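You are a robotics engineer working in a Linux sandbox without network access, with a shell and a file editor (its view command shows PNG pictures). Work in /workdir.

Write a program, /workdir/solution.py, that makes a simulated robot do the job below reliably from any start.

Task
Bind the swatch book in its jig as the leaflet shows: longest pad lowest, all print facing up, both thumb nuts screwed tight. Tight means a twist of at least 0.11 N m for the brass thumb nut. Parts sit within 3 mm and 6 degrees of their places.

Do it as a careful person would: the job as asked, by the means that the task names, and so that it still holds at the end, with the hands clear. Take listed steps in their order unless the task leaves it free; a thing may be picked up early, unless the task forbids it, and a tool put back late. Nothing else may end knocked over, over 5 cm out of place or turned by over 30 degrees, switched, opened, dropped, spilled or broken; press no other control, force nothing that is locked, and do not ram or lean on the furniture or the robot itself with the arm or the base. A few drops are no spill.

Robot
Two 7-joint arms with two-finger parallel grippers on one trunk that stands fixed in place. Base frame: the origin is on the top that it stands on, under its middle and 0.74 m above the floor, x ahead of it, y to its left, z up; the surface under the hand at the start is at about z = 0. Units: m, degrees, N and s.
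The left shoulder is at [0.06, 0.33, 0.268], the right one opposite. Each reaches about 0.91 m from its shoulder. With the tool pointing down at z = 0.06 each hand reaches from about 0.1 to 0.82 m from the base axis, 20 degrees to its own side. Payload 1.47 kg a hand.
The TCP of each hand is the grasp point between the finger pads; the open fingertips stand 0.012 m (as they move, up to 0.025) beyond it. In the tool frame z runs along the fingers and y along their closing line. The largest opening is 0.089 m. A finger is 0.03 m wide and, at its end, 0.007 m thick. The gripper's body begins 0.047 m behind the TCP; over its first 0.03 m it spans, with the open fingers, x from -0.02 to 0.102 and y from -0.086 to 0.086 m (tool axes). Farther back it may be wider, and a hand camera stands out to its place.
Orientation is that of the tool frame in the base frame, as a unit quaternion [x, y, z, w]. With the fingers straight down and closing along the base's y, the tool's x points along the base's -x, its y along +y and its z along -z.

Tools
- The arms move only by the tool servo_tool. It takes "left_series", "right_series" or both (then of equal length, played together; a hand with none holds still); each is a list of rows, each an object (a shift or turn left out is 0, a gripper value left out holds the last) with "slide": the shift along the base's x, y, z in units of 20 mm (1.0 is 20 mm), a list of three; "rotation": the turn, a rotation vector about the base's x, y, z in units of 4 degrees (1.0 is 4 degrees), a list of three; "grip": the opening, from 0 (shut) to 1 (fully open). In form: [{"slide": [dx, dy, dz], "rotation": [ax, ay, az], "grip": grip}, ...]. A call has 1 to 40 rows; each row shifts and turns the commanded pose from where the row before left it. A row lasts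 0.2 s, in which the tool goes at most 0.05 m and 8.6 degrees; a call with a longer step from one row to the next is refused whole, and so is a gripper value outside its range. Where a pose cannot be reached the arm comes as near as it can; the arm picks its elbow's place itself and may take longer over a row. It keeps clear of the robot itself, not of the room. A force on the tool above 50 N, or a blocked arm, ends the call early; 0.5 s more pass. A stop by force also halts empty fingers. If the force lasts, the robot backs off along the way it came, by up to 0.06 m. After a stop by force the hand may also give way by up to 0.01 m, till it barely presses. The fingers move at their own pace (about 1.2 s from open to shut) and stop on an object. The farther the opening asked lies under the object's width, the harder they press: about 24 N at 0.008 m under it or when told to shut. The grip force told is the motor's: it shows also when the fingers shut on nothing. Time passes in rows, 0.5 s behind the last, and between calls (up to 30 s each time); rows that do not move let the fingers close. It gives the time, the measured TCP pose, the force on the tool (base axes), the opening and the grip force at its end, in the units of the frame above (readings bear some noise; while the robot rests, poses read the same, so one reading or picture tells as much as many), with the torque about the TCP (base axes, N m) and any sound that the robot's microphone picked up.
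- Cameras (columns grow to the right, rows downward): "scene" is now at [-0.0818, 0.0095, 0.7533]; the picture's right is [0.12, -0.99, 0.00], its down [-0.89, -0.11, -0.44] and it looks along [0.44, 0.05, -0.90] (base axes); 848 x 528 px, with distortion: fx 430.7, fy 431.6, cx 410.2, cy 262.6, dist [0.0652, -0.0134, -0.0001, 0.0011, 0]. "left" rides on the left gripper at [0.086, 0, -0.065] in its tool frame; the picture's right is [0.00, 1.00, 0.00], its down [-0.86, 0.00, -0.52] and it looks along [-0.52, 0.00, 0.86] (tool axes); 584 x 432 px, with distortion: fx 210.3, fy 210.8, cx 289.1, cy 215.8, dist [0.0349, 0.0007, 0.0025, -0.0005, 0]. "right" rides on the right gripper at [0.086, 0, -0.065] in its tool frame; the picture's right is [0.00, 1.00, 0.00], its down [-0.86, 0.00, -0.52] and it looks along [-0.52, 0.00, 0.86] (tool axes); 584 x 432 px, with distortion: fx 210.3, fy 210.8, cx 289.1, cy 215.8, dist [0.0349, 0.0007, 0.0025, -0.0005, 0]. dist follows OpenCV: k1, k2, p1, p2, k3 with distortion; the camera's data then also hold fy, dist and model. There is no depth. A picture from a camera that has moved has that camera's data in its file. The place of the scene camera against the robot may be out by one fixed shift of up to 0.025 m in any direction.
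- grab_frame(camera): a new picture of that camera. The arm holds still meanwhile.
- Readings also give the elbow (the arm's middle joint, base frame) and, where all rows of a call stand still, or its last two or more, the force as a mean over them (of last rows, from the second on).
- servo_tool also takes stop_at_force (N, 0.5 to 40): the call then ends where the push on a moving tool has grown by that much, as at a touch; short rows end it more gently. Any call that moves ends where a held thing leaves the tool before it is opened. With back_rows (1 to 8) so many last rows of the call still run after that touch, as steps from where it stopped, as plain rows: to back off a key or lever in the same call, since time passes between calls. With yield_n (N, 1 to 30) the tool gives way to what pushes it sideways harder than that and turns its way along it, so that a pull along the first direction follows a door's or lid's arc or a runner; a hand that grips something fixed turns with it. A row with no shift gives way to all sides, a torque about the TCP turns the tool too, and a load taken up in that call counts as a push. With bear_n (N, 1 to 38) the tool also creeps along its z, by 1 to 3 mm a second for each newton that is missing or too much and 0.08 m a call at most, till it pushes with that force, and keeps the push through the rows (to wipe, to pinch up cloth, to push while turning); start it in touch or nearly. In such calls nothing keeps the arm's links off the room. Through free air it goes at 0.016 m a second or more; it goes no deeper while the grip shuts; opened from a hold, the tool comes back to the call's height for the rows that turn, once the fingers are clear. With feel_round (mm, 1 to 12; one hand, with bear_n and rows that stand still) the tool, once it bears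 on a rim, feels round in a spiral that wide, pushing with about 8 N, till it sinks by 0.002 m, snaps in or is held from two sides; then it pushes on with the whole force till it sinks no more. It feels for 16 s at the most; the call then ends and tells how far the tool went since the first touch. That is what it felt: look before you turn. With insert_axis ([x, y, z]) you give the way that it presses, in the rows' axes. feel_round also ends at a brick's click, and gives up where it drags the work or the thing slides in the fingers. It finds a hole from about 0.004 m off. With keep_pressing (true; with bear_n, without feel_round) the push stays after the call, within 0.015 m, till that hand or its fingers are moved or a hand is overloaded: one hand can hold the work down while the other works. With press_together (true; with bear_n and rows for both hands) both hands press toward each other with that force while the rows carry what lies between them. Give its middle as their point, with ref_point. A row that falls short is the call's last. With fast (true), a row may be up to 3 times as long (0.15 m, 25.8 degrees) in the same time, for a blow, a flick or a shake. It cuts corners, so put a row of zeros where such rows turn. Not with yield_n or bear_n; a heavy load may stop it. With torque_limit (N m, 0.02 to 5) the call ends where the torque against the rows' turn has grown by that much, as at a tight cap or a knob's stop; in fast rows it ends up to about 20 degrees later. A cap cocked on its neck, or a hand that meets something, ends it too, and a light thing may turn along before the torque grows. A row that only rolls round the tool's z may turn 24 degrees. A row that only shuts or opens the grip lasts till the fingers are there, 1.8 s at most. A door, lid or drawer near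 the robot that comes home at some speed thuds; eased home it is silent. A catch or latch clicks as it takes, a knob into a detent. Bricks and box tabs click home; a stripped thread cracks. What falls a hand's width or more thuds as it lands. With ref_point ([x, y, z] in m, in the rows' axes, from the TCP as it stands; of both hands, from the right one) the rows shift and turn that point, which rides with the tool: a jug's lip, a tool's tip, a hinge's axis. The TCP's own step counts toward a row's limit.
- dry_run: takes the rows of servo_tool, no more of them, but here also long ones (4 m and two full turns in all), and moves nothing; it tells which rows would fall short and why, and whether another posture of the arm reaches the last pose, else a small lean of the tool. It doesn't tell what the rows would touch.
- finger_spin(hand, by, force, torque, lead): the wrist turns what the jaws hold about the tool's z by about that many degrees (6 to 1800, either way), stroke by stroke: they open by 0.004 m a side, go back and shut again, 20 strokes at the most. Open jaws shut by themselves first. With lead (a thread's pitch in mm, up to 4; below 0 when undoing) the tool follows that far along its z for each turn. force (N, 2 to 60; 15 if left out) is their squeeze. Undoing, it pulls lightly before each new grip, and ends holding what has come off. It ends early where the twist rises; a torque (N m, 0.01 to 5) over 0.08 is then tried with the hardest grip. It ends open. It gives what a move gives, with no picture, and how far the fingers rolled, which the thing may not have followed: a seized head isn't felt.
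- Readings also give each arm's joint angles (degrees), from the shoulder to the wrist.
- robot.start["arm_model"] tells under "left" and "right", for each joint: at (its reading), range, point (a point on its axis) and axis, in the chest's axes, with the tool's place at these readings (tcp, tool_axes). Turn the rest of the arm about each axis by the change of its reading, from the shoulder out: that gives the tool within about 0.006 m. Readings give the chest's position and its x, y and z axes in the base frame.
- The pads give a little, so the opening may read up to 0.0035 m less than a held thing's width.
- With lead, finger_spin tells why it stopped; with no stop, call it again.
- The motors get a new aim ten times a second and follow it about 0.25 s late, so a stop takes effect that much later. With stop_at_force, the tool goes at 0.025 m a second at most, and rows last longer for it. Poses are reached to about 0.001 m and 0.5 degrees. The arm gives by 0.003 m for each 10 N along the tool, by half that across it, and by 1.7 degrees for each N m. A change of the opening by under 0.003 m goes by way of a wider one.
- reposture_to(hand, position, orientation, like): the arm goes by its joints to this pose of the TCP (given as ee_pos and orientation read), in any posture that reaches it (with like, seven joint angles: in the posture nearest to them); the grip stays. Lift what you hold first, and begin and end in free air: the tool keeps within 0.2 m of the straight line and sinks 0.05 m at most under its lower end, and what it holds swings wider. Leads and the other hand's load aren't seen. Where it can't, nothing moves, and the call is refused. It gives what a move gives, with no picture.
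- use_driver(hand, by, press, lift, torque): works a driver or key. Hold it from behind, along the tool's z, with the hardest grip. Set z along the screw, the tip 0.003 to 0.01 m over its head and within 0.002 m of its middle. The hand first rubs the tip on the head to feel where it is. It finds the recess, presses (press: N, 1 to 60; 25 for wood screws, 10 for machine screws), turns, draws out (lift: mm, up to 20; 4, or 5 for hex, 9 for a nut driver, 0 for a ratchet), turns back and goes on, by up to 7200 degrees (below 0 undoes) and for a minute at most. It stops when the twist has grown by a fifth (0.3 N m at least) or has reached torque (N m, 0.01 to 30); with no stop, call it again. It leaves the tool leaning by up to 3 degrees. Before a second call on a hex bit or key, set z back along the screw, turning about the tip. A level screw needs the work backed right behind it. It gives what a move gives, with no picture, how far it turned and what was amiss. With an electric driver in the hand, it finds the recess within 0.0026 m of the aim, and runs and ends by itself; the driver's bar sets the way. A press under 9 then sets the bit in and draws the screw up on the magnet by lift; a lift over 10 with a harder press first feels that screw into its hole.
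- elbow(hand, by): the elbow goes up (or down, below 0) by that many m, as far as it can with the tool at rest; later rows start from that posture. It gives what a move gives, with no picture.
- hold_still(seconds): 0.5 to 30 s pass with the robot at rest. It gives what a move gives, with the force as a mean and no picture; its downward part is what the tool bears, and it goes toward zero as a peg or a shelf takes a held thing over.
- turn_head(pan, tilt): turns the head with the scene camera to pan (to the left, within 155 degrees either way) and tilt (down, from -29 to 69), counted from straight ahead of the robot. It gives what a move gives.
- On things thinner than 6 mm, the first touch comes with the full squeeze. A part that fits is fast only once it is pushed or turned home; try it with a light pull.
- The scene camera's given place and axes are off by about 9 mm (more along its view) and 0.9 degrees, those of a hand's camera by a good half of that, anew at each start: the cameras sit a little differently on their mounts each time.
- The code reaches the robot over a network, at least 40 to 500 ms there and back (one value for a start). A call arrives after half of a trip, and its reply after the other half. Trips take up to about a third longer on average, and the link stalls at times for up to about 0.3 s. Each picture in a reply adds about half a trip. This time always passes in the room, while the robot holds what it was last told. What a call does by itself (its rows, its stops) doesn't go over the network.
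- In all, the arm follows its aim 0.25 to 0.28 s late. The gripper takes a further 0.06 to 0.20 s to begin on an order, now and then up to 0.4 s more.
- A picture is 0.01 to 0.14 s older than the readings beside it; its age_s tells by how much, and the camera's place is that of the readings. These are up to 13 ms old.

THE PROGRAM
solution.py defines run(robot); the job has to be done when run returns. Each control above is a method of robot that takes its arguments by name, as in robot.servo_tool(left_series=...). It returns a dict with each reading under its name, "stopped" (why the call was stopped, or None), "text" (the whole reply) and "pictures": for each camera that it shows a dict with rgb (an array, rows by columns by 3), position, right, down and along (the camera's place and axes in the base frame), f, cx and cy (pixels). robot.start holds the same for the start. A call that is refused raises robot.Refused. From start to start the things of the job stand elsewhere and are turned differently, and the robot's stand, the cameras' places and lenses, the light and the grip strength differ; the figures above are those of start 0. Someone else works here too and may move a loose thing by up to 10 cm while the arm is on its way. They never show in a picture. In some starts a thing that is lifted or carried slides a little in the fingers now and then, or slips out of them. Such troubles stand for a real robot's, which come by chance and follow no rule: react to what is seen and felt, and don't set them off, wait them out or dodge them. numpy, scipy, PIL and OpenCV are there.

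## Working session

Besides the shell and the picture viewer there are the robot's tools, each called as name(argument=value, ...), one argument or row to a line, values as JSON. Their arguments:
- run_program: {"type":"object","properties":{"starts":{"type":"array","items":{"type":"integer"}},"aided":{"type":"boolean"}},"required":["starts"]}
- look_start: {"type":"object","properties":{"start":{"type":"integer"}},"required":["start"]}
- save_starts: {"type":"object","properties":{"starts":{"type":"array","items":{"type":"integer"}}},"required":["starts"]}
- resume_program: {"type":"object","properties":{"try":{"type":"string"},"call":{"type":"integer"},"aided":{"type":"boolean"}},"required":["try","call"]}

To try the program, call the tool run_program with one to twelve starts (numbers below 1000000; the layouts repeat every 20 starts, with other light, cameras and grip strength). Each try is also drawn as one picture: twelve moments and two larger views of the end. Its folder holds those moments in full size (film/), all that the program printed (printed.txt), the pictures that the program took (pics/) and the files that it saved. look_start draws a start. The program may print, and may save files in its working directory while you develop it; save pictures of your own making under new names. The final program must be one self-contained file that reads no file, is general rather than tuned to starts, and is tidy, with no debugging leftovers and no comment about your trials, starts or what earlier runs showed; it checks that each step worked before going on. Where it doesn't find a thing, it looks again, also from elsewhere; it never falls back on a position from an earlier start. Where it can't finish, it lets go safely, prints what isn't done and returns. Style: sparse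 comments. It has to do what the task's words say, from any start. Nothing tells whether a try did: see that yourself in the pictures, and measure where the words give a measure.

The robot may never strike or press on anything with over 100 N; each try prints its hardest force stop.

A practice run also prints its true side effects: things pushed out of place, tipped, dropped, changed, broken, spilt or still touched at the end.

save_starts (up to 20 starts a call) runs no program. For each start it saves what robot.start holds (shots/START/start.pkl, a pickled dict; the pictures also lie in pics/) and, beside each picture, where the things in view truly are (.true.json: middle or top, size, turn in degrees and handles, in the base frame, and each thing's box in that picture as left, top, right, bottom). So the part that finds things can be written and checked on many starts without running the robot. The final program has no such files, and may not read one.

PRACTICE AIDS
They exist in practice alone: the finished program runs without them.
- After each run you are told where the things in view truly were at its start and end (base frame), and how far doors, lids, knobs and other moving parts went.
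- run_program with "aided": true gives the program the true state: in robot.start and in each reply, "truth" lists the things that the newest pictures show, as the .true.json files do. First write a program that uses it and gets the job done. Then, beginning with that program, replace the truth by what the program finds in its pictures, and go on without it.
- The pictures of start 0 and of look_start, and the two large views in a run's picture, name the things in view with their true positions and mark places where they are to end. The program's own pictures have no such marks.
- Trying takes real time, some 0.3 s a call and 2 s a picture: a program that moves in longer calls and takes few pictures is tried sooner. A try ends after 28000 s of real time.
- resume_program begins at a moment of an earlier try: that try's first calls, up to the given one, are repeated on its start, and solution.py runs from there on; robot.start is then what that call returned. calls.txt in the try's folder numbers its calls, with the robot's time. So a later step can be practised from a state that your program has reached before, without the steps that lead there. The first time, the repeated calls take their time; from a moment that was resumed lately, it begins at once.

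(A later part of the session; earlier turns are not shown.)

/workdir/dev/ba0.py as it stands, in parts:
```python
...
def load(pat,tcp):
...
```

```bash
cd /workdir; cat -n src/3_job.py | sed -n 470,900p
```

```text
   470	                arm.grip(opening)
   471	                gripped = abs(arm.gap - WIDTH) < 0.0035
   472	        log('  grip', np.round((inv(grasp) @ arm.pose)[:3, 3] * 1e3, 1), arm.gap, arm.force)  #D
   473	        if not gripped:
   474	            self.balked.append(grasp)
   475	            arm.grip(OPEN)
   476	            arm.move(backed(grasp, 0.035))
   477	            raise Setback(f'the {plate.name} was not gripped')
   478	        self.carried, self.balked, self.slides = (arm, grasp, OPEN), [], []
   479	        held = inv(arm.pose) @ T
   480	        if tilt_of(T) > 3:
   481	            top = max(corners_of(plate), key=lambda corner: apply(T, corner)[2])
   482	            arm.move(level(*apply(T, top), yaw_of(T)) @ pose(-top) @ inv(held), step=0.01)
   483	        return held
   484	
   485	    def free_plate(self, arm, plate, T, view):
   486	        middle = apply(T, middle_of(plate))
   487	        offset = middle[:2] - arm.base
   488	        on_rest = tilt_of(T) < 8 and middle[2] - plate.thickness > REST_TOP - 0.005 and self.off_jig(middle).any()
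   489	        if on_rest and np.linalg.norm(offset) < 0.21:
   490	            outward = T[:2, 1] * np.sign(T[:2, 1] @ offset)
   491	            needed = np.sqrt(0.21 ** 2 - min(0.2, abs(T[:2, 0] @ offset)) ** 2) - outward @ offset
   492	            self.draw_out(arm, plate, T, view, outward * np.clip(needed, 0.02, 0.1))
   493	        else:
   494	            self.push_out(arm, plate, T, view)
   495	
   496	    def in_hand(self, arm, plate, held):
   497	        """Measures how the plate sits in the fingers now."""
   498	        view = arm.look()
   499	        self.check_hold(arm, plate.name, WIDTH)
   500	        between = inv(held)[:3, 3] * [1, 0, 0]
   501	        starts = (turned(arm.pose @ held, between, (0, pitch, 0), (slide, 0, 0))
   502	                  for slide, pitch in [(0, 0), (0.008, 0), (-0.008, 0), (0, 10), (0, -10), (0, 22), (0, -22)])
   503	        found = best_of((fit_plate([view], plate, start, [0.006, 0.002, 0.006, 1.5, 6, 1], [24, 16] + FINE, between[0]) for start in starts),
   504	                        merit, 1.45)
   505	        now = inv(arm.pose) @ found.pose
   506	        log('  held', np.round((FLIP @ now @ pose(between))[:3, 3] * 1e3, 1), np.round(turn_of(FLIP @ now), 1), 'off', np.round((inv(self.jigs[arm]) @ found.pose)[:3, 3] * 1e3, 1), brief(found), arm.gap)  #D
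   507	        if merit(found) < 1.15 or tilt_of(now) > 15:
   508	            raise Setback(f'the {plate.name} sits badly in the fingers')
   509	        return now
   510	
   511	    def thread(self, arm, plate, held):
   512	        """Carries a plate over the posts, lowers it down them and lets go."""
   513	        at = lambda height: raised(self.jigs[arm], height + plate.thickness) @ inv(held)
   514	        height = lambda: (inv(self.jigs[arm]) @ arm.pose @ held)[2, 3] - plate.thickness
   515	        landing = self.stack + BITE - plate.thickness - 0.0005
   516	        for _ in range(4):
   517	            arm.move(*arm.route(at(POST_LENGTH + 0.03)))
   518	            held = self.in_hand(arm, plate, held)
   519	            if arm.stopped or not all(arm.move(at(POST_LENGTH + above)) for above in (0.014, 0.01)):
   520	                continue
   521	            held = self.in_hand(arm, plate, held)
   522	            if not all(arm.move(at(POST_LENGTH + above)) for above in (0.006, 0.003)):
   523	                self.check_hold(arm, plate.name, WIDTH)
   524	                continue
   525	            arm.move(at(landing), step=0.002, stop_at_force=3.5)
   526	            for _ in range(3):
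   527	                log('  down to', round(height() * 1e3, 1), round((height() - self.stack) * 1e3, 1), arm.force)  #D
   528	                self.check_hold(arm, plate.name, WIDTH)
   529	                if height() < landing + 0.0015:
   530	                    break
   531	                arm.move(*spiral(arm.aim, 0.001), at(landing), step=0.002, stop_at_force=5)
   532	            found = fit_plate([arm.look()], plate, arm.pose @ held, [1e-5, 0.002, 0.003, 1.5, 4, 1], [16] + FINE, inv(held)[0, 3])
   533	            self.check_hold(arm, plate.name, WIDTH)
   534	            log('  lowered', np.round((inv(self.jigs[arm]) @ found.pose)[:3, 3] * 1e3, 1), brief(found))  #D
   535	            if found.support.get('side', 0) > 0.55 and self.on_posts(plate, found.pose):
   536	                log('  release at', round((height() - self.stack) * 1e3, 1), arm.force)  #D
   537	                self.carried = None
   538	                return arm.grip(OPEN)
   539	        raise Setback(f'the {plate.name} did not go onto the posts')
   540	
   541	    def bind(self, plate):
   542	        for _ in range(12):
   543	            arm, T, view = self.find_plate(plate)
   544	            if self.on_posts(plate, T):
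   545	                break
   546	            held = self.pick_plate(arm, plate, T, view)
   547	            if held is not None:
   548	                self.thread(arm, plate, held)
   549	                break
   550	        else:
   551	            raise Setback(f'the {plate.name} could not be got at')
   552	        self.seat(arm, plate)
   553	        self.bound.append(plate)
   554	
   555	    def press_home(self, arm, place):
   556	        """Works a plate down the posts with the fingertips; tells whether it is felt to lie on the stack."""
   557	        touch = upright(apply(place, [-0.021, 0, 0]), place[2, 3] + finger_length(0), yaw_of(place))
   558	        arm.move(raised(touch, TRAVEL_HEIGHT - touch[2, 3]), grip=SHUT)
   559	        arm.grip(SHUT)
   560	        for lap in range(4):
   561	            arm.move(*(spiral(arm.aim, 0.002) if lap else []), raised(touch, -0.003), step=0.003, stop_at_force=12 if lap else 5)
   562	            log('  pressed to', round((arm.pose[2, 3] - touch[2, 3]) * 1e3, 1), arm.force)  #D
   563	            if arm.pose[2, 3] < touch[2, 3] + 0.0012:
   564	                break
   565	        home = arm.pose[2, 3] < touch[2, 3] + 0.0012
   566	        arm.rise()
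   567	        return home
   568	
   569	    def seat(self, arm, plate):
   570	        """Checks that the plate lies flat and straight on the stack, and puts that right."""
   571	        middle, felt = middle_of(plate), False
   572	        self.hints[plate.name] = Sighting(1, apply(self.jig, middle)[:2], yaw_of(self.jig))
   573	        for remaining in (3, 2, 1, 0):
   574	            view = self.look_at(arm, apply(self.jigs[arm], middle), yaw_of(self.jigs[arm]), TRAVEL_HEIGHT)
   575	            self.track_posts(arm, view)
   576	            place = raised(self.jigs[arm], self.stack + plate.thickness)
   577	            found = fit_plate([view], plate, place, [0.003, 0.003, 0.006, 1.5, 3, 2], [16] + FINE)
   578	            if merit(found, 'head') < 1.3:
   579	                found = self.plate_in([view], plate, apply(place, middle)) or found
   580	            log('  seat', np.round((inv(place) @ found.pose)[:3, 3] * 1e3, 1), np.round(turn_of(inv(place) @ found.pose), 1), brief(found))  #D
   581	            if merit(found, 'head') < 1.1 or not self.on_posts(plate, found.pose):
   582	                break
   583	            error = inv(place) @ found.pose
   584	            if not felt and (error[2, 3] > 0.0025 or plate == PLATES[-1]):
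   585	                felt = self.press_home(arm, place)
   586	            elif abs(yaw_of(error)) * plate.length > 0.16 and remaining:
   587	                self.square(arm, place, middle[0], 0.004)
   588	            else:
   589	                return
   590	        raise Setback(f'the {plate.name} is not seated on the stack')
   591	
   592	    def square(self, arm, top, x, depth):
   593	        """Squeezes the sides of the stack, so deep under its top, to line the plates up."""
   594	        grasp = top @ pose((x, 0, finger_length(WIDTH) - depth)) @ FLIP
   595	        self.go(arm, raised(grasp, depth + 0.008), grip=OPEN)
   596	        if arm.move(grasp, step=0.004, stop_at_force=5):
   597	            arm.grip(0.6)
   598	            arm.grip(OPEN)
   599	        arm.rise()
   600	
   601	    def square_book(self):
   602	        arm = next((arm for arm in self.arms if not arm.parked), self.arms[0])
   603	        self.square(arm, raised(self.jigs[arm], self.stack), -0.05, self.stack - 0.001)
   604	
   605	    # Thumb nuts
   606	
   607	    def loose_nuts(self, view):
   608	        posts = apply(self.jig, [[0, side * HOLE_SIDE, POST_LENGTH] for side in (-1, 1)])
   609	        return [seen._replace(score=seen.score * (1 - 0.5 * ramp(seen.xy[0], 0.5, 0.6)) * (1 if self.off_jig(seen.xy).any() else 0.6))
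   610	                for seen in sight_nuts(view) if all(distance(ray_to(view, seen, post[2])[0], post) > 0.007 for post in posts)]
   611	
   612	    def nut_places(self, views):
   613	        """Where the rays to brass patches meet at a height at which a nut can rest; a pictured nut is higher."""
   614	        heights, places = np.arange(0, 0.065, 0.001), []
   615	        sightings = [[ray_to(view, seen, heights) for seen in self.loose_nuts(view)] for view in views]
   616	        for first, second in combinations(sightings, 2):
   617	            for a, b in product(first, second):
   618	                gaps = np.linalg.norm(a - b, axis=1)
   619	                place = (a + b)[gaps.argmin()] / 2
   620	                resting = 0.001 < -self.lack(place[None]) < (0.012 if place[0] > 0.52 else 0.026)
   621	                if gaps.min() < 0.004 and resting and all(distance(place, other) > 0.008 for other in places):
   622	                    places.append(place)
   623	        return places
   624	
   625	    def examine_nut(self, seen):
   626	        """Measures where a nut is and which way up."""
   627	        arm = self.hands_for(seen.xy, 90)[0]
   628	        views = [self.look_at(arm, seen.xy, 90, LOOK_HEIGHT, WIDE)]
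   629	        near = [s for s in self.loose_nuts(views[0]) if distance(s.xy, seen.xy) < 0.14]
   630	        if not near:
   631	            return None
   632	        xy = max(near, key=lambda s: s.score - 3 * distance(s.xy, seen.xy)).xy
   633	        views += [self.look_at(arm, xy + [0, ahead], 90, 0.09, WIDE) for ahead in (0.02, -0.07)]
   634	        for place in sorted(self.nut_places(views[::-1]), key=lambda place: distance(place, xy))[:4]:
   635	            found = fit_nut(views[1:], place)
   636	            log('  nut?', np.round(place * 1e3), np.round(found.pose[:3, 3] * 1e3, 1), round(bearing(found.pose[:, 2])), round(tilt_of(found.pose)), brief(found))  #D
   637	            T, view = found.pose, views[2]
   638	            on_print = T[2, 3] > self.jig[2, 3] + self.stack + 0.003
   639	            if found.support.get('nut', 0) > (0.42 if on_print else 0.55) and self.lack(T[None, :3, 3]) < 0:
   640	                if tilt_of(T) > 45:
   641	                    yaw = along(bearing(T[:, 2]), bearing(T[:2, 3] - arm.base))
   642	                    view = self.look_at(arm, T[:2, 3] + 0.02 * heading(yaw), yaw, 0.09, WIDE)
   643	                T = top_up(view, T)
   644	                self.hints['thumb nut'] = Sighting(1, T[:2, 3])
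   645	                return (level(*T[:2, 3], NUT_HEIGHT / 2, 0) if stands(T) else T), views[2]
   646	
   647	    def nut_grasps(self, T, view):
   648	        """Hands and poses for gripping a nut, the roomiest first; close to its base an arm has to lean."""
   649	        on_table = self.off_jig(T[:, 3]).any()
   650	        yaws = range(0, 360, 30) if tilt_of(T) < 45 else bearing(T[:, 2]) + np.arange(0, 360, 90)
   651	        stances = [(0, offset) for offset in (0, 0.007, -0.007, 0.011, -0.011)] + [(12, 0), (24, 0)] * bool(on_table)
   652	        choices = []
   653	        for arm, yaw, (lean, offset) in product(self.arms, yaws, stances):
   654	            lift = max(-0.0025 if T[2, 2] > 0.7 else -0.004, 0.015 * np.sin(np.radians(lean)) - 0.0055)
   655	            tips = level(*T[:3, 3], yaw) @ pose((offset, 0, lift), (0, lean, 0))
   656	            grasp = backed(tips @ FLIP, finger_length(NUT_WIDTH))
   657	            body = apply(grasp, [[x, y, -0.04] for x in np.arange(0.02, 0.11, 0.01) for y in np.arange(-0.04, 0.05, 0.01)])
   658	            fingers = fingertips(grasp, NUT_WIDTH, 0.034)
   659	            if self.lack(np.vstack([body, fingers])) > -0.0005:
   660	                continue
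   661	            crowding = 0.1 * sum(self.lack(fingers + [*(0.004 * heading(angle)), 0]) > 0 for angle in range(0, 360, 60))
   662	            crowding += on_table * (2 * clutter(view, beside(tips, 0.018, 0.03)) + clutter(view, beside(tips, 0.03, 0.046))).mean()
   663	            camera, wrist = apply(grasp, [[0.1, 0, 0], [0, 0, -0.2]])
   664	            cramped = 0.5 * (ramp(camera[0], 0.44, 0.62) + ramp(distance(camera, clear_of_robot(camera)), 0, 0.15))
   665	            cramped += 1.5 * ramp(distance(wrist, arm.base), 0.225, 0.17) + ramp(distance(wrist, arm.base), 0.56, 0.7)
   666	            cramped += 0.5 * ramp(abs(arm.roll(grasp)), 150, 175)
   667	            tried = sum(abs(wrap(2 * (yaw - yaw_of(other)))) < 70 for other in self.balked)
   668	            useful = offset == 0 if T[2, 2] > 0.7 else can_tip(inv(grasp) @ T)
   669	            choices.append((arm.effort(grasp) + crowding + cramped + 0.008 * lean + 10 * abs(offset) + tried
   670	                            + 0.7 * (on_table and not useful), arm, grasp))
   671	        choices.sort(key=lambda choice: choice[0])
   672	        first = choices and choices[0][1]
   673	        return [c[1:] for c in choices if c[1] is first][:10] + [c[1:] for c in choices if c[1] is not first][:6]
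   674	
   675	    def free_nut(self, T, view):
   676	        """Draws a nut out of a corner in which the fingers have no room."""
   677	        rim = apply(T, rings(NUT_PROFILE))[:, 2]
   678	        lane = grid((0.011, 0.045), (-0.007, 0.007))
   679	
   680	        def cost(yaw):
   681	            points = apply(level(*T[:3, 3], yaw), lane)
   682	            steps = self.ground(points) - rim.min()
   683	            remote = distance(points[-1], clear_of_robot(points[-1])) + max(0, points[-1, 0] - 0.48)
   684	            return clutter(view, points).mean() + 3 * np.mean((steps > 0.003) | (steps < -0.015)) + 10 * remote
   685	
   686	        yaw = min(range(0, 360, 15), key=cost)
   687	        spot = level(*(T[:2, 3] - 0.006 * heading(yaw)), rim.max(), along(yaw, 45))
   688	        self.slide(self.hands_for(T[:2, 3], yaw_of(spot))[0], 'thumb nut', spot, 0.035 * heading(yaw))
   689	
   690	    def pick_nut(self, T, view):
   691	        """Grips a nut and gives the hand and the nut's pose in it, or nothing where it first had to be slid."""
   692	        for arm, grasp in self.nut_grasps(T, view) if len(self.balked) < 2 else ():
   693	            if arm.parked:
   694	                self.look_at(arm, T[:2, 3], yaw_of(grasp))
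   695	            if arm.reaches(*arm.route(backed(grasp, 0.08)), grasp):
   696	                break
   697	        else:
   698	            return self.free_nut(T, view)
   699	        log('  nut grasp', arm.side, round(yaw_of(grasp)), round(tilt_of(grasp)), np.round((inv(grasp) @ T)[0, 3] * 1e3), np.round((inv(grasp) @ T)[:3, 2], 1))  #D
   700	        self.balked.append(grasp)
   701	        arm.travel(backed(grasp, 0.08), grip=NARROW)
   702	        for above in (0.025, 0.012, 0.0):
   703	            if not arm.move(backed(grasp, above), step=0.005, stop_at_force=5) and arm.pose[2, 3] > grasp[2, 3] + 0.002:
   704	                raise Setback('the hand met something at the thumb nut')
   705	            if stands(T):
   706	                found = fit_upright([arm.look()], nut_edges, T)
   707	                show('  nut', found)  #D
   708	                if found.support.get('nut', 0) > 0.45 and distance(found.pose[:, 3], T[:, 3]) < 0.005:
   709	                    grasp, T = pose((*(found.pose - T)[:2, 3], 0)) @ grasp, found.pose
   710	                elif above > 0.02:
   711	                    raise Setback('the thumb nut has moved')
   712	        held = inv(arm.pose) @ (level(*T[:3, 3], yaw_of(grasp)) if stands(T) else T)
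   713	        held[1, 3] = 0
   714	        arm.grip(SHUT)
   715	        if not NUT_HEIGHT - 0.002 < arm.gap < NUT_WIDTH + 0.0025:
   716	            arm.grip(NARROW)
   717	            raise Setback('the thumb nut was not gripped')
   718	        self.carried, self.balked = (arm, grasp, NARROW), []
   719	        return arm, held
   720	
   721	    def carrying_height(self, xy):
   722	        return TRAVEL_HEIGHT - 0.045 * ramp(np.linalg.norm(self.off_jig(xy)), 0.03, 0.07)
   723	
   724	    def set_down(self, arm, held, view):
   725	        """Puts a nut on bare table; where the grasp allows it, the wrist tips it over by a quarter turn."""
   726	        pitches = [pose(turn=(0, angle, 0)) for angle in np.linspace(0, 60 * can_tip(held), 3)]
   727	        tool = arm.aim @ pitches[-1]
   728	        lowest = min(fingertips(tool, NUT_WIDTH)[:, 2].min(), apply(tool @ held, rings(NUT_PROFILE))[:, 2].min())
   729	        start = apply(tool @ held, [0, 0, 0])[:2]
   730	        hand = np.array([[*(0.055 * heading(a)), z] for z in (-0.06, -0.1, -0.14, -0.18, -0.22) for a in range(0, 360, 30)])
   731	        choices = []
   732	        for xy in map(np.array, product(np.arange(0.21, 0.46, 0.03), start[1] + np.arange(-0.18, 0.19, 0.03))):
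   733	            crowding = clutter(view, rings([(radius, 0.004) for radius in (0.01, 0.02, 0.03, 0.04)]) + [*xy, 0]).mean()
   734	            cramped = ramp(np.linalg.norm(self.off_jig(xy)), 0.06, 0.03) + ramp(distance(xy, arm.base), 0.3, 0.24)
   735	            for turn in range(0, 360, 30):
   736	                place = level(*xy, 0.001, turn) @ pose((*-start, -lowest)) @ tool
   737	                wrist = apply(place, [0, 0, -0.25])
   738	                struck = ((self.ground(apply(place, hand)) > 0) & (apply(place, hand)[:, 2] < 0.07)).any()
   739	                awkward = ramp(abs(distance(wrist, arm.base) - 0.38), 0.13, 0.2) + ramp(max(wrist[0], apply(place, [0.1, 0, 0])[0]), 0.46, 0.52)
   740	                cost = distance(xy, start) + 3 * crowding + cramped + struck + awkward + 0.002 * abs(arm.roll(place))
   741	                choices.append((cost, place))
   742	        for _, place in sorted(choices, key=lambda choice: choice[0])[:20]:
   743	            above = [raised(place @ inv(pitches[-1]) @ pitch, 0.03) for pitch in pitches]
   744	            way = arm.route(above[0], self.carrying_height) + above[1:] + [raised(place, 0.012)]
   745	            if arm.reaches(*way, place):
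   746	                break
   747	        else:
   748	            raise Setback('there is no place to turn the thumb nut over')
   749	        log('  set down', np.round(place[:3, 3], 3), round(yaw_of(place)), round(tilt_of(place)), round(_, 2))  #D
   750	        if arm.move(*way, step=0.02):
   751	            arm.move(place, step=0.003, stop_at_force=4)
   752	        self.check_hold(arm, 'thumb nut', NUT_HEIGHT)
   753	        log('  put', np.round((arm.pose - place)[:3, 3] * 1e3, 1), arm.joints)  #D
   754	        self.carried = None
   755	        self.hints['thumb nut'] = Sighting(1, apply(place @ held, [0, 0, 0])[:2])
   756	        arm.grip(NARROW)
   757	        arm.move(*above[::-1], raised(above[0], 0.03))
   758	
   759	    def take_nut(self):
   760	        """Takes up a nut, top up and in the middle of the fingers; one that has fallen is first stood on the table."""
   761	        for _ in range(8):
   762	            T, view = self.search('thumb nut', self.loose_nuts, self.examine_nut)
   763	            picked = self.pick_nut(T, view)
   764	            if not picked:
   765	                continue
   766	            arm, held = picked
   767	            if stands(T) and abs(held[0, 3]) < 0.004:
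   768	                return arm, held
   769	            self.set_down(arm, held, view)
   770	        raise Setback('the thumb nut could not be stood up')
   771	
   772	    def post(self, arm, side):
   773	        return self.jigs[arm] @ pose((0, side * HOLE_SIDE, POST_LENGTH))
   774	
   775	    def put_nut(self, side):
   776	        """Sets a nut on the tip of its post."""
   777	        arm, held = self.take_nut()
   778	        self.screwers[side] = arm
   779	        held = held @ pose((0, 0, -NUT_HEIGHT / 2))
   780	        at = lambda x, z: post @ pose((x, 0, z)) @ inv(held)
   781	        for turn in (0, -50, 50, -90):
   782	            post = self.post(arm, side) @ pose(turn=(0, 0, turn))
   783	            if arm.reaches(*arm.route(at(-0.012, 0.02), self.carrying_height), at(0, 0)):
   784	                break
   785	        arm.move(*arm.route(at(-0.012, 0.02), self.carrying_height), step=0.02)
   786	        view = arm.look()
   787	        self.check_hold(arm, 'thumb nut', NUT_WIDTH)
   788	        found = fit_upright([view], post_edges, post, 0.001, reaches=FINE[2:])
   789	        log('  post', np.round((inv(post) @ found.pose)[:2, 3] * 1e3, 2), brief(found))  #D
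   790	        if found.support.get('posts', 0) > 0.6:
   791	            post = found.pose
   792	        for z in (0.01, 0.006, 0.003, -0.003):
   793	            arm.move(at(0, z), step=0.01 if z > 0 else 0.001)
   794	            self.check_hold(arm, 'thumb nut', NUT_WIDTH)
   795	        # A nut that has caught must not be lifted again: it would take the book along.
   796	        log('  nut depth', np.round((inv(post) @ arm.pose @ held)[:3, 3] * 1e3, 2), arm.force)  #D
   797	        if (post - arm.pose @ held)[2, 3] < 0.0018 and not arm.feel_in():
   798	            raise Setback('the thumb nut did not go onto its post')
   799	        log('  nut depth', np.round((inv(post) @ arm.pose @ held)[:3, 3] * 1e3, 2), arm.force)  #D
   800	        self.carried = None
   801	        self.hints['thumb nut'] = Sighting(1, post[:2, 3], 0)
   802	        if tilt_of(arm.pose) > 3:
   803	            arm.grip(NARROW)
   804	            arm.move(backed(arm.aim, 0.03))
   805	
   806	    def nut_gap(self, side):
   807	        """How far a nut on that post stands above the front cover, if there is one."""
   808	        arm = self.screwers[side]
   809	        post = self.post(arm, side)
   810	        view = self.look_at(arm, post[:2, 3], yaw_of(post), TRAVEL_HEIGHT, WIDE)
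   811	        seat = raised(post, self.stack - POST_LENGTH + NUT_HEIGHT / 2)
   812	        found = best_of((fit_upright([view], nut_edges, raised(seat, gap), 0.0003, 0.004) for gap in (0, 0.004)),
   813	                        lambda found: found.support.get('nut', 0), 0.8)
   814	        log('  nut gap', np.round((inv(seat) @ found.pose)[:3, 3] * 1e3, 2), brief(found))  #D
   815	        if found.support.get('nut', 0) > 0.55 and distance(found.pose[:, 3], post[:, 3]) < 0.003:
   816	            return found.pose[2, 3] - seat[2, 3]
   817	
   818	    def screw(self, side, torque, calls):
   819	        """Turns a nut till the twist rises to the torque; gives the degrees that took, or nothing."""
   820	        arm, rolled = self.screwers[side], 0
   821	        post = self.post(arm, side)
   822	        lowest = self.jigs[arm][2, 3] + self.stack + finger_length(NUT_WIDTH) + 0.0045
   823	        if distance(arm.aim[:, 3], post[:, 3]) > 0.005 or arm.aim[2, 3] > lowest + 0.015:
   824	            self.go(arm, upright(post[:2, 3], lowest + 0.018, yaw_of(post)), grip=NARROW)
   825	            arm.move(upright(post[:2, 3], lowest, yaw_of(post)), step=0.005, stop_at_force=5)
   826	        for _ in range(calls):
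   827	            rolled += arm.spin(900, torque=torque, lead=PITCH)
   828	            if arm.stopped:
   829	                break
   830	            arm.move(upright(post[:2, 3], max(lowest, arm.aim[2, 3]), yaw_of(arm.aim)))
   831	        risen = 'rose' in (arm.stopped or '')
   832	        arm.rise(grip=NARROW)
   833	        return rolled if risen else None
   834	
   835	    def fasten(self, side):
   836	        if side not in self.screwers or self.nut_gap(side) is None:
   837	            self.put_nut(side)
   838	        rolled = self.screw(side, SNUG, 5)
   839	        if rolled is None:
   840	            raise Setback('the thumb nut did not take hold')
   841	        if rolled < 0.75 * 360 * THREAD_LENGTH / PITCH:
   842	            gap = self.nut_gap(side)
   843	            if gap is None or gap > 0.003:
   844	                raise Setback('the thumb nut is not screwed down')
   845	        self.hints.pop('thumb nut', None)
   846	        self.fastened.add(side)
   847	
   848	    def tighten(self, side):
   849	        if self.screw(side, TIGHT, 1) is None and self.screw(side, SNUG, 1) is None:
   850	            raise Setback('the thumb nut did not become tight')
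   851	        self.tight.add(side)
   852	
   853	    def run(self):
   854	        try:
   855	            self.find_jig()
   856	            for plate in PLATES:
   857	                self.attempt(self.bind, plate)
   858	            self.attempt(self.square_book)
   859	            for side in (-1, 1):
   860	                self.attempt(self.fasten, side)
   861	            for side in (1, -1):
   862	                self.attempt(self.tighten, side, tries=2)
   863	            print('The swatch book is bound and both thumb nuts are tight.')
   864	        except Setback as trouble:
   865	            missing = [f'placing the {plate.name}' for plate in PLATES[len(self.bound):]]
   866	            missing += [f'tightening {2 - len(self.tight)} of the 2 thumb nuts']
   867	            print(f'Stopped: {trouble}. Not done: {", ".join(missing)}.')
   868	        for arm in self.arms:
   869	            arm.park()
   870	
   871	
   872	def run(robot):
   873	    Job(robot).run()
```

```bash
cd /workdir; cat -n src/2_arm.py; sed -n 150,260p runs/037_start23/log.txt; ls runs/037_start23
```

```text
     1	
     2	
     3	FLIP = pose(turn=(180, 0, 0))
     4	CAMERA = pose((0.086, 0, -0.065), Rotation.from_euler('xyz', (-31.12, 0, 90), degrees=True).as_rotvec(degrees=True))
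     5	WIDE, OPEN, NARROW, SHUT = 1.0, 0.82, 0.38, 0.0
     6	TRAVEL_HEIGHT = 0.10
     7	FINGER = np.array([[side * x, y, z] for side in (-1, 1) for x, y, z in
     8	                   ((0.015, -0.001, 0.001), (0.015, 0.008, 0.001), (0.02, -0.004, -0.075), (0.02, 0.02, -0.075))])
     9	KEEP_OUT = [((0.06, 0.33), 0.225), ((0.06, -0.33), 0.225), ((0, 0), 0.19)]
    10	NUDGES = np.array([length * heading(angle) for length in np.arange(0, 0.35, 0.003) for angle in range(-90, 91, 10)])
    11	
    12	
    13	def upright(xy, z, yaw):
    14	    """The tool with its fingers down and its camera towards yaw."""
    15	    return level(*xy[:2], z, yaw) @ FLIP
    16	
    17	
    18	def raised(T, height):
    19	    return pose((0, 0, height)) @ T
    20	
    21	
    22	def distance(a, b):
    23	    return np.linalg.norm(np.subtract(a[:2], b[:2]))
    24	
    25	
    26	def clear_of_robot(xy):
    27	    """The nearest place that is not too close to the arms' bases or the trunk for a hand that points down."""
    28	    spots = np.asarray(xy[:2]) + NUDGES
    29	    free = np.all([np.linalg.norm(spots - centre, axis=1) >= room for centre, room in KEEP_OUT], axis=0)
    30	    return spots[free.argmax()]
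    31	
    32	
    33	def finger_length(gap):
    34	    """How far the fingertips stand beyond the TCP at this opening."""
    35	    return np.interp(gap, [0, 0.016, 0.027, 0.044, 0.058, 0.067, 0.076, 0.089],
    36	                     [0.0245, 0.0254, 0.0253, 0.0238, 0.0217, 0.0197, 0.0169, 0.0123])
    37	
    38	
    39	def fingertips(T, *gaps):
    40	    """Points on the ends of both fingers at these openings."""
    41	    return apply(T, [[x, side * (gap / 2 + y), finger_length(gap)]
    42	                     for gap, side, x, y in product(gaps, (-1, 1), np.linspace(-0.015, 0.015, 7), (0, 0.004, 0.008))])
    43	
    44	
    45	def backed(T, length):
    46	    return T @ pose((0, 0, -length))
    47	
    48	
    49	def spiral(T, press):
    50	    """A way that circles out from a pose while pressing down a little, so that a hole finds over a ledge."""
    51	    return [pose((*(0.0014 * k / 16 * heading(45 * k)), -press)) @ T for k in range(17)]
    52	
    53	
    54	class Arm:
    55	    """pose is where the tool is; aim is the commanded pose, about which it scatters from move to move."""
    56	
    57	    def __init__(self, robot, side):
    58	        self.robot, self.side = robot, side
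    59	        self.sign = 1 if side == 'left' else -1
    60	        self.base = np.array([0.06, 0.33 * self.sign])
    61	        self.mount, self.bias = np.eye(4), np.zeros(3)
    62	        self.parked = False
    63	        self.note(robot.start)
    64	
    65	    def note(self, reply, expected=None):
    66	        self.pose = pose(reply[self.side + '_ee_pos'] + self.bias)
    67	        self.pose[:3, :3] = Rotation.from_quat(reply[self.side + '_orientation']).as_matrix()
    68	        self.gap = reply[self.side + '_finger_gap']
    69	        self.force = np.array(reply[self.side + '_contact_force'])
    70	        self.joints = reply[self.side + '_joint angles']
    71	        self.stopped = reply['stopped']
    72	        if 'sound' in reply['text'] or self.stopped: log('   ', self.side, reply['time_s'], np.round(self.pose[:3, 3], 4), self.force, [l[:110] for l in reply['text'].split('\n') if l.startswith(('sound', 'stopped'))])  #D
    73	        if expected is None or self.stopped or np.abs(self.pose - expected).max() > 0.015:
    74	            self.aim, self.readings = self.pose.copy(), 1
    75	        else:
    76	            miss = (self.pose - expected)[:3, 3]
    77	            fresh = np.linalg.norm((expected - self.aim)[:3, 3]) > 0.025 or np.abs(miss).max() > 0.002
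    78	            self.readings = 1.3 if fresh else min(self.readings + 1, 4)
    79	            self.aim = pose(miss / self.readings) @ expected
    80	
    81	    def look(self):
    82	        view = View(self.robot.grab_frame(camera=self.side)['pictures'][self.side], self.mount)
    83	        seen = view.given @ inv(CAMERA)
    84	        change = 0.6 * (seen - self.pose)[:3, 3]
    85	        self.bias = self.bias + change
    86	        self.pose = seen
    87	        self.aim[:3, 3] += change
    88	        self.aim[:3, :3] = seen[:3, :3]
    89	        for side in (-1, 1):
    90	            view.hide(apply(seen, (FINGER + [0, self.gap / 2, finger_length(self.gap)]) * [1, side, 1]))
    91	        return view
    92	
    93	    def roll(self, T):
    94	        """The wrist's turn against the plane of the arm."""
    95	        return wrap(yaw_of(T) - bearing(T[:2, 3] - self.base))
    96	
    97	    def effort(self, T):
    98	        return distance(T[:, 3], self.base) + 0.1 * ramp(abs(self.roll(T)), 120, 170)
    99	
   100	    def rows(self, way, step, turn_step=8):
   101	        rows = []
   102	        for a, b in zip([self.aim, *way], way):
   103	            shift, turn = b[:3, 3] - a[:3, 3], turn_of(b @ inv(a))
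   104	            count = int(np.ceil(max(np.linalg.norm(shift) / step, np.linalg.norm(turn) / turn_step, 1e-6)))
   105	            rows += [{'slide': (shift / count / 0.02).tolist(), 'rotation': (turn / count / 4).tolist()}] * count
   106	        return rows
   107	
   108	    def move(self, *way, step=0.03, grip=None, **limits):
   109	        """Goes through the poses in straight lines; tells whether it got to the end."""
   110	        rows = self.rows(way, step) + [{}]
   111	        if grip is not None:
   112	            rows[0] = dict(rows[0], grip=grip)
   113	        for first in range(0, len(rows), 40):
   114	            reply = self.robot.servo_tool(**{self.side + '_series': rows[first:first + 40]}, **limits)
   115	            if reply['stopped']:
   116	                break
   117	        self.note(reply, way[-1])
   118	        self.parked = False
   119	        if not self.stopped and np.abs(self.pose - way[-1])[:3, 3].max() > 0.004: log('    SHORT', self.side, np.round(way[-1][:3, 3], 3), np.round((self.pose - way[-1])[:3, 3], 4), self.joints)  #D
   120	        return not self.stopped and np.linalg.norm((self.pose - way[-1])[:3, 3]) < 0.008
   121	
   122	    def rise(self, z=TRAVEL_HEIGHT, **options):
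   123	        self.move(raised(self.aim, max(0, z - self.aim[2, 3])), **options)
   124	
   125	    def grip(self, opening):
   126	        self.note(self.robot.servo_tool(**{self.side + '_series': [{'grip': opening}]}), self.aim)
   127	
   128	    def feel_in(self):
   129	        """Bears down and feels round for a hole; tells whether that came to a stop."""
   130	        self.note(self.robot.servo_tool(**{self.side + '_series': [{}] * 3}, bear_n=8, feel_round=3, insert_axis=[0, 0, -1]))
   131	        return bool(self.stopped)
   132	
   133	    def spin(self, by, **options):
   134	        reply = self.robot.finger_spin(hand=self.side, by=by, **options)
   135	        self.note(reply)
   136	        log('  spin', options, reply['fingers rolled'], np.round(self.pose[:3, 3], 4), self.gap)  #D
   137	        return reply['fingers rolled']
   138	
   139	    def reaches(self, *way):
   140	        rows = self.rows(way, 0.2, 60)
   141	        text = self.robot.dry_run(**{self.side + '_series': rows})['text']
   142	        if not text.startswith('every'): log('    dry', self.side, np.round(way[-1][:3, 3], 3), round(yaw_of(way[-1])), text[:140])  #D
   143	        return text.startswith('every row is in reach')
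   144	
   145	    def route(self, target, floor=lambda xy: TRAVEL_HEIGHT):
   146	        """Up, across around the robot's bases without winding the wrist over its stop, and down to the target."""
   147	        start = self.aim
   148	        first, last = (floor(T[:2, 3]) - T[2, 3] for T in (start, target))
   149	        way = [raised(start, first)] if first > 0.005 else []
   150	        winding = self.roll(target) - self.roll(start)
   151	        count = int(max(distance(start[:, 3], target[:, 3]) / 0.04, abs(winding) / 24))
   152	        for share in np.linspace(0, 1, count + 2)[1:-1]:
   153	            xy = clear_of_robot(start[:2, 3] + share * (target[:2, 3] - start[:2, 3]))
   154	            yaw = self.roll(start) + share * winding + bearing(xy - self.base)
   155	            way.append(upright(xy, floor(xy) - (1 - share) * min(first, 0) - share * min(last, 0), yaw))
   156	        return way + ([raised(target, last)] if last > 0.005 else []) + [target]
   157	
   158	    def travel(self, target, **options):
   159	        return self.move(*self.route(target), step=0.045, **options)
   160	
   161	    def unfold(self, azimuth, radius, z, roll):
   162	        """Goes by the joints to a pose in free air, with the elbow up."""
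   163	        if self.aim[2, 3] < 0.23 or self.aim[0, 3] > 0.42:
   164	            xy = clear_of_robot([min(self.aim[0, 3], 0.40), self.aim[1, 3]])
   165	            self.travel(upright(xy, max(0.24, self.aim[2, 3]), yaw_of(self.aim)))
   166	        target = upright(self.base + radius * heading(azimuth), z, azimuth + roll)
   167	        like = [float(angle) for angle in (-self.sign * azimuth, 0, 0, 130, 0, 50, self.sign * roll)]
   168	        orientation = Rotation.from_matrix(target[:3, :3]).as_quat().tolist()
   169	        try:
   170	            self.note(self.robot.reposture_to(hand=self.side, position=target[:3, 3].tolist(),
   171	                                              orientation=orientation, like=like))
   172	        except self.robot.Refused:
   173	            log('    REFUSED', self.side, like, self.joints)  #D
   174	            self.travel(target)
   175	        self.parked = False
   176	
   177	    def park(self):
   178	        if not self.parked:
   179	            self.unfold(60 * self.sign, 0.40, 0.30, 60)
   180	            self.parked = True
pink pad lap 0 0.9 [ 0.156 -0.178] 90
  hover1 [ 155.6 -144.1   14.9] [ 2.9 -0.3] 90.3 he0.22 ho0.82 si1.00
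   flat [ 155.7 -142.9   16.5] [ 0. -0.] 90.3 he0.11 ho1.00 si1.00
   flat [ 155.8 -143.2   16.5] [-0.  0.] 90.4 he0.06 ho1.00 si0.98
  low [ 155.8 -143.2   16.5] [-0.  0.] 90.4 he0.06 ho1.00 si0.98
  grip [-0.1 -0.6 -0.2] 0.058 [ 0.6  0.1 -0.2]
  held [  0.6   0.  -15.8] [-0.4  0.4  0.1] off [-0.1  2.2 71.7] he0.89 ho0.97 si0.97 0.058
  held [ -0.1   0.1 -16.1] [-0.2 -0.1 -0.1] off [-0.1 -0.1 51.6] he1.00 ho1.00 si0.90 0.058
    right 470.9 [0.31   0.1213 0.0611] [-0.4 -0.7  0.9] ['stopped in row 8 (right hand): the force on the tool changed by as much as was asked; the commanded pose now l']
  down to 29.6 7.1 [-0.4 -0.7  0.9]
    right 475.7 [0.3104 0.1207 0.0603] [-0.5 -0.4 -0.8] ['stopped in row 19 (right hand): the force on the tool changed by as much as was asked; the commanded pose now ']
  down to 28.7 6.2 [-0.5 -0.4 -0.8]
  down to 24.5 2.0 [-0.4 -1.2  0.7]
  lowered [ 0.8 -0.8 29.5] he0.89 ho0.72 si0.78
  release at 2.2 [-0.4 -1.2  0.7]
  posts [ 0.5  -1.04] po1.00
  seat [-1.   0.3 -0.3] [-0.5  0.4 -0.6] he1.00 ho0.57 si1.00
front cover lap 0 0.49 [ 0.463 -0.003] 117
  hover1 [455.   16.3  14.2] [-1.2  0.2] 116.2 he1.00 ho0.85 si0.90 ta1.00
   flat [455.   16.6  15. ] [-0. -0.] 116.1 he1.00 ho0.78 si0.92 ta1.00
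   flat [455.4  16.5  15. ] [-0. -0.] 115.8 he1.00 ho0.90 si0.93 ta1.00
  low [455.4  16.5  15. ] [-0. -0.] 115.8 he1.00 ho0.90 si0.93 ta1.00
  grip [-0.3  0.3 -0.9] 0.0577 [-0.2  0.9  0.3]
  held [ -0.1  -0.  -16.8] [ 0.   0.3 -0. ] off [-0.6 -0.1 69.2] he1.00 ho0.95 si1.00 ta0.94 0.0577
  held [ -0.1  -0.  -16.8] [0.1 0.3 0. ] off [ 0.6 -0.1 49.2] he0.94 ho1.00 si1.00 ta1.00 0.0577
    right 522.2 [0.311  0.1311 0.0664] [ 0.2 -1.2  1. ] ['stopped in row 4 (right hand): the force on the tool changed by as much as was asked; the commanded pose now l']
  down to 35.7 8.7 [ 0.2 -1.2  1. ]
  down to 30.0 3.0 [-0.3 -0.4  0. ]
  lowered [-0.1 -0.3 33.6] he0.67 ho0.47 si1.00 ta1.00
  release at 3.5 [-0.3 -0.4  0. ]
  posts [0.26 0.02] po1.00
  seat [-0.8 -0.2 -0.7] [-0.1 -0.2 -0.4] he1.00 ho0.65 si1.00 ta1.00
    right 539.0 [0.3121 0.1387 0.065 ] [-1.  -0.4  1.5] ['stopped in row 14 (right hand): the force on the tool changed by as much as was asked; the commanded pose now ']
  pressed to -0.5 [-1.  -0.4  1.5]
  posts [-0.19  0.09] po1.00
  seat [ 1.  -0.2 -0.1] [ 0.4  0.6 -0.5] he0.94 ho0.60 si1.00 ta1.00
thumb nut lap 0 0.64 [0.501 0.128] 0
  nut? [502. 127.   9.] [502.7 127.4   7.9] -114 1 nu0.93
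  hole [1.33, 1.62]
  nut grasp left -120 0 0.0 [ 0.  0. -1.]
  nut [503.1 127.6   6.5] [-0.  0.] -0.0 nu1.00
  nut [503.  127.7   6.5] [0. 0.] -0.0 nu0.97
  nut [503.  127.6   6.5] [-0. -0.] -0.0 nu0.92
  post [ 0.36 -0.22] po1.00
  nut depth [-0.78 -0.31 -2.6 ] [-3.2 -0.7  1.8]
  nut depth [-0.78 -0.31 -2.6 ] [-3.2 -0.7  1.8]
  spin {'torque': 0.14, 'lead': 0.8} 900.0 [0.3301 0.1585 0.0729] 0.0262
  spin {'torque': 0.14, 'lead': 0.8} 900.0 [0.3294 0.1584 0.0704] 0.0262
    left 754.6 [0.3298 0.1595 0.0695] [ 0.3 -0.2  0. ] ['stopped: the twist at the wrist rose to the torque asked for']
  spin {'torque': 0.14, 'lead': 0.8} 358.0 [0.3298 0.1595 0.0695] 0.0269
thumb nut lap 0 0.64 [0.501 0.128] 0
  nut? [439.  90.   9.] [439.1  90.3   7.5] -35 1 nu0.87
  hole [1.4, 1.76]
  nut grasp left -120 0 0.0 [ 0.  0. -1.]
  nut [439.1  90.5   6.5] [-0. -0.] -0.0 nu1.00
  nut [439.4  90.6   6.5] [-0. -0.] -0.0 nu1.00
  nut [439.3  90.8   6.5] [-0. -0.] -0.0 nu0.92
  post [-0.12  0.41] po1.00
  nut depth [-0.63  0.62 -2.63] [-1.5 -2.5  1.8]
  nut depth [-0.63  0.62 -2.63] [-1.5 -2.5  1.8]
  spin {'torque': 0.14, 'lead': 0.8} 900.0 [0.291  0.1592 0.0719] 0.0255
  spin {'torque': 0.14, 'lead': 0.8} 900.0 [0.2914 0.1593 0.069 ] 0.0255
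    left 952.0 [0.292  0.1596 0.0701] [ 0.6  0.7 -0.8] ['stopped: the twist at the wrist rose to the torque asked for']
  spin {'torque': 0.14, 'lead': 0.8} 357.0 [0.292  0.1596 0.0701] 0.0258
    left 972.9 [0.2918 0.1594 0.0702] [ 0.2  0.2 -0.2] ['stopped: the twist at the wrist rose to the torque asked for']
  spin {'torque': 0.18, 'lead': 0.8} 11.0 [0.2918 0.1594 0.0702] 0.027
    left 991.0 [0.3304 0.1603 0.0699] [0.6 0.6 0.1] ['stopped: the twist at the wrist rose to the torque asked for']
  spin {'torque': 0.18, 'lead': 0.8} 1.0 [0.3304 0.1603 0.0699] 0.0258
calls.txt
film
film.png
log.txt
pics
printed.txt
solution.py
```

```bash
cd /workdir; python3 -c "
import pickle,glob,numpy as np
f=sorted(glob.glob('shots/*/start.pkl'))[0]
s=pickle.load(open(f,'rb'))
import json
m=s['arm_model']
for side in m:
    print(side); 
    v=m[side]
    print(json.dumps(v, default=lambda o: o.tolist())[:1800])
"; grep -n "" runs/037_start23/calls.txt | sed -n 1,5p; grep -h SHORT runs/*/log.txt | awk '{print}' | tail -40
```

```text
left
{"at": [-39.16, -16.27, 22.19, 130.39, 6.71, 64.88, 159.37], "range": [[-175.0, 175.0], [-116.0, 118.0], [-175.0, 175.0], [-3.0, 181.0], [-175.0, 175.0], [-95.0, 178.0], [-175.0, 175.0]], "point": [[0.06, 0.33, 0.0], [0.06, 0.33, 0.0], [-0.0036, 0.2782, 0.2813], [0.0451, 0.2923, 0.2949], [0.3691, 0.4046, 0.2192], [0.3691, 0.4046, 0.2192], [0.4402, 0.4314, 0.1222]], "axis": [[0.0, 0.0, -1.0], [-0.6315, 0.7754, 0.0], [0.2172, 0.1769, -0.96], [-0.3036, 0.9469, 0.1058], [-0.8473, -0.3191, 0.4245], [-0.3524, 0.9358, 0.0], [0.0, 0.0, 1.0]], "slides": [false, false, false, false, false, false, false], "tcp": [0.4402, 0.4314, -0.0276], "tool_axes": [[-1.0, 0.0, 0.0], [0.0, 1.0, 0.0], [0.0, 0.0, -1.0]]}
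right
{"at": [27.99, 7.27, 11.3, 88.77, -1.43, 84.1, -140.66], "range": [[-175.0, 175.0], [-116.0, 118.0], [-175.0, 175.0], [-3.0, 181.0], [-175.0, 175.0], [-95.0, 178.0], [-175.0, 175.0]], "point": [[0.06, -0.33, 0.0], [0.06, -0.33, 0.0], [0.0927, -0.3126, 0.2907], [0.133, -0.2796, 0.2842], [0.4039, -0.06, 0.326], [0.4039, -0.06, 0.326], [0.4627, -0.0119, 0.229]], "axis": [[0.0, 0.0, 1.0], [-0.4692, 0.8831, 0.0], [0.1117, 0.0594, 0.992], [-0.6317, 0.7748, 0.0248], [0.7693, 0.6306, -0.1028], [-0.6339, 0.7734, 0.0], [0.0001, 0.0, -1.0]], "slides": [false, false, false, false, false, false, false], "tcp": [0.4627, -0.0119, 0.0792], "tool_axes": [[-1.0, 0.0, -0.0001], [0.0, 1.0, 0.0], [0.0001, 0.0, -1.0]]}
1:1 1.4 s servo_tool
2:2 6.7 s reposture_to
3:3 8.7 s servo_tool
4:4 12.4 s reposture_to
5:5 12.8 s grab_frame
    SHORT right [ 0.416 -0.014  0.081] [-0.0019  0.0007 -0.0044] [17.6, 15.8, 24.5, 126.0, -10.0, 40.3, -41.2]
    SHORT right [ 0.412 -0.101  0.032] [ 0.0002  0.0004 -0.0078] [12.1, 14.5, 19.8, 139.1, -9.8, 27.8, -50.2]
    SHORT right [ 0.416 -0.073  0.032] [ 0.0013 -0.0009 -0.008 ] [13.7, 17.3, 21.0, 135.1, -13.0, 29.4, -44.9]
    SHORT right [ 0.418 -0.012  0.032] [ 0.0007  0.0005 -0.008 ] [19.8, 23.4, 21.4, 126.0, -15.2, 33.2, -37.8]
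    SHORT right [ 0.418 -0.011  0.081] [-0.0014  0.0005 -0.0041] [17.4, 16.1, 24.7, 125.6, -10.1, 40.2, -41.3]
    SHORT right [ 0.419 -0.012  0.032] [ 0.0004  0.0005 -0.0077] [20.8, 23.2, 20.4, 126.0, -14.6, 33.1, -38.0]
    SHORT right [ 0.419 -0.012  0.081] [-0.0013  0.0015 -0.0048] [18.7, 16.2, 23.4, 125.3, -9.9, 40.2, -41.1]
    SHORT right [ 0.414 -0.099  0.031] [ 0.0001  0.0007 -0.0051] [13.0, 14.3, 19.2, 138.9, -10.1, 27.7, -49.8]
    SHORT right [ 0.419 -0.067  0.031] [ 0.0009 -0.0002 -0.0067] [14.9, 18.3, 20.4, 133.6, -12.7, 29.8, -45.5]
    SHORT right [ 0.416 -0.096  0.031] [ 0.0002  0.0005 -0.0059] [12.4, 15.3, 20.0, 137.6, -10.8, 28.5, -48.9]
    SHORT right [ 0.41  -0.183  0.031] [ 0.0013 -0.001  -0.0067] [2.2, 8.4, 19.3, 147.7, -6.5, 24.4, -62.9]
    SHORT right [ 0.41  -0.185  0.031] [ 0.0016 -0.0012 -0.0067] [-1.1, 8.4, 22.2, 147.9, -7.5, 24.3, -62.1]
    SHORT right [ 0.411 -0.185  0.031] [ 0.0004 -0.001  -0.0064] [-4.2, 8.8, 25.1, 147.5, -8.8, 24.8, -61.4]
    SHORT right [ 0.417 -0.103  0.031] [-0.0004  0.0011 -0.0045] [2.6, 15.8, 28.6, 138.2, -15.9, 28.9, -45.8]
    SHORT right [ 0.42  -0.072  0.031] [ 0.0006 -0.0007 -0.0069] [5.3, 19.1, 28.9, 134.2, -18.7, 30.0, -40.8]
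    SHORT right [ 0.421 -0.072  0.081] [ 0.0002  0.0003 -0.0041] [1.8, 10.8, 33.7, 133.7, -10.0, 37.3, -47.1]
    SHORT right [ 0.411 -0.186  0.031] [ 0.0008 -0.0001 -0.0067] [25.6, 8.0, -3.2, 147.5, 1.2, 24.6, -68.3]
    SHORT right [ 0.422 -0.074  0.031] [ 0.0007 -0.0011 -0.0067] [30.1, 16.7, 4.8, 134.5, -2.7, 28.8, -52.5]
    SHORT right [ 0.419 -0.103  0.031] [ 0.0004 -0.0001 -0.0059] [26.3, 14.1, 5.8, 138.2, -3.1, 27.9, -55.2]
    SHORT right [ 0.414 -0.188  0.032] [ 0.0009  0.0001 -0.0073] [16.8, 8.2, 4.8, 147.3, -1.5, 24.6, -67.1]
    SHORT right [ 0.42  -0.102  0.031] [ 0.0004 -0.0004 -0.0048] [19.1, 14.5, 12.5, 137.8, -5.9, 28.5, -53.2]
    SHORT right [ 0.394 -0.055  0.048] [-0.0006 -0.0011 -0.0199] [28.9, 14.6, 9.9, 136.9, -4.9, 28.8, -47.8]
    SHORT right [ 0.395 -0.055  0.053] [-0.0004 -0.0001 -0.0245] [27.6, 14.9, 11.3, 136.6, -6.1, 29.1, -45.5]
    SHORT right [ 0.395 -0.063  0.037] [ 0.0003 -0.0004 -0.0073] [16.6, 14.9, 21.1, 137.2, -11.7, 29.4, -52.5]
    SHORT right [ 0.396 -0.021  0.037] [ 0.0007  0.     -0.0065] [40.5, 17.7, 2.0, 131.4, -1.6, 30.8, -65.5]
    SHORT right [0.336 0.051 0.033] [ 0.001   0.0006 -0.0051] [37.8, 20.9, 15.9, 127.8, -10.3, 32.7, -63.1]
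    SHORT right [0.388 0.011 0.032] [-0.0012  0.0016 -0.0053] [32.7, 21.2, 13.5, 127.3, -9.2, 32.7, -65.9]
    SHORT right [ 0.398 -0.051  0.049] [ 0.0007 -0.     -0.021 ] [35.4, 15.6, 3.8, 135.4, -1.8, 29.1, -48.9]
    SHORT left [0.199 0.069 0.038] [-0.0004 -0.0004 -0.0095] [47.0, -6.3, 16.2, 164.3, 4.5, 21.8, 146.4]
    SHORT right [ 0.216 -0.058  0.04 ] [ 0.0015  0.0014 -0.012 ] [53.3, -2.8, 6.8, 160.6, 1.1, 22.2, -29.7]
    SHORT right [ 0.194 -0.075  0.038] [ 0.0002  0.0013 -0.0099] [27.5, -8.8, 38.6, 165.2, 14.4, 22.3, 139.9]
    SHORT right [0.401 0.007 0.036] [ 0.0003  0.0007 -0.0072] [37.9, 21.3, 6.6, 126.2, -4.2, 32.8, -49.1]
    SHORT right [ 0.397 -0.045  0.039] [ 0.0004 -0.0007 -0.0115] [36.8, 15.9, 3.2, 134.7, -1.7, 29.5, -48.7]
    SHORT right [ 0.391 -0.062  0.04 ] [ 0.0004  0.0003 -0.0098] [37.6, 13.4, 1.4, 138.0, -0.3, 28.6, -51.1]
    SHORT right [ 0.414 -0.003  0.033] [ 0.0016 -0.0015 -0.0086] [40.8, 22.0, 1.6, 125.9, -1.2, 32.1, -46.4]
    SHORT left [0.268 0.273 0.07 ] [-0.003   0.0016 -0.0055] [12.9, -38.1, 3.6, 179.5, 3.6, 38.2, 118.5]
    SHORT right [0.296 0.058 0.15 ] [ 0.0018 -0.0072  0.0008] [23.1, 2.1, 35.1, 128.5, -1.7, 49.7, -31.3]
    SHORT left [0.263 0.307 0.032] [-0.0005  0.0001  0.0096] [-7.6, -34.4, 23.9, 181.0, 24.4, 33.8, 79.3]
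    SHORT left [0.265 0.331 0.032] [ 0.0003 -0.0006  0.0131] [-14.0, -36.1, 24.0, 181.2, 24.5, 34.8, 73.3]
    SHORT left [0.264 0.331 0.032] [0.0003 0.0011 0.0153] [-14.1, -37.1, 23.2, 181.2, 23.9, 35.7, 72.9]
```

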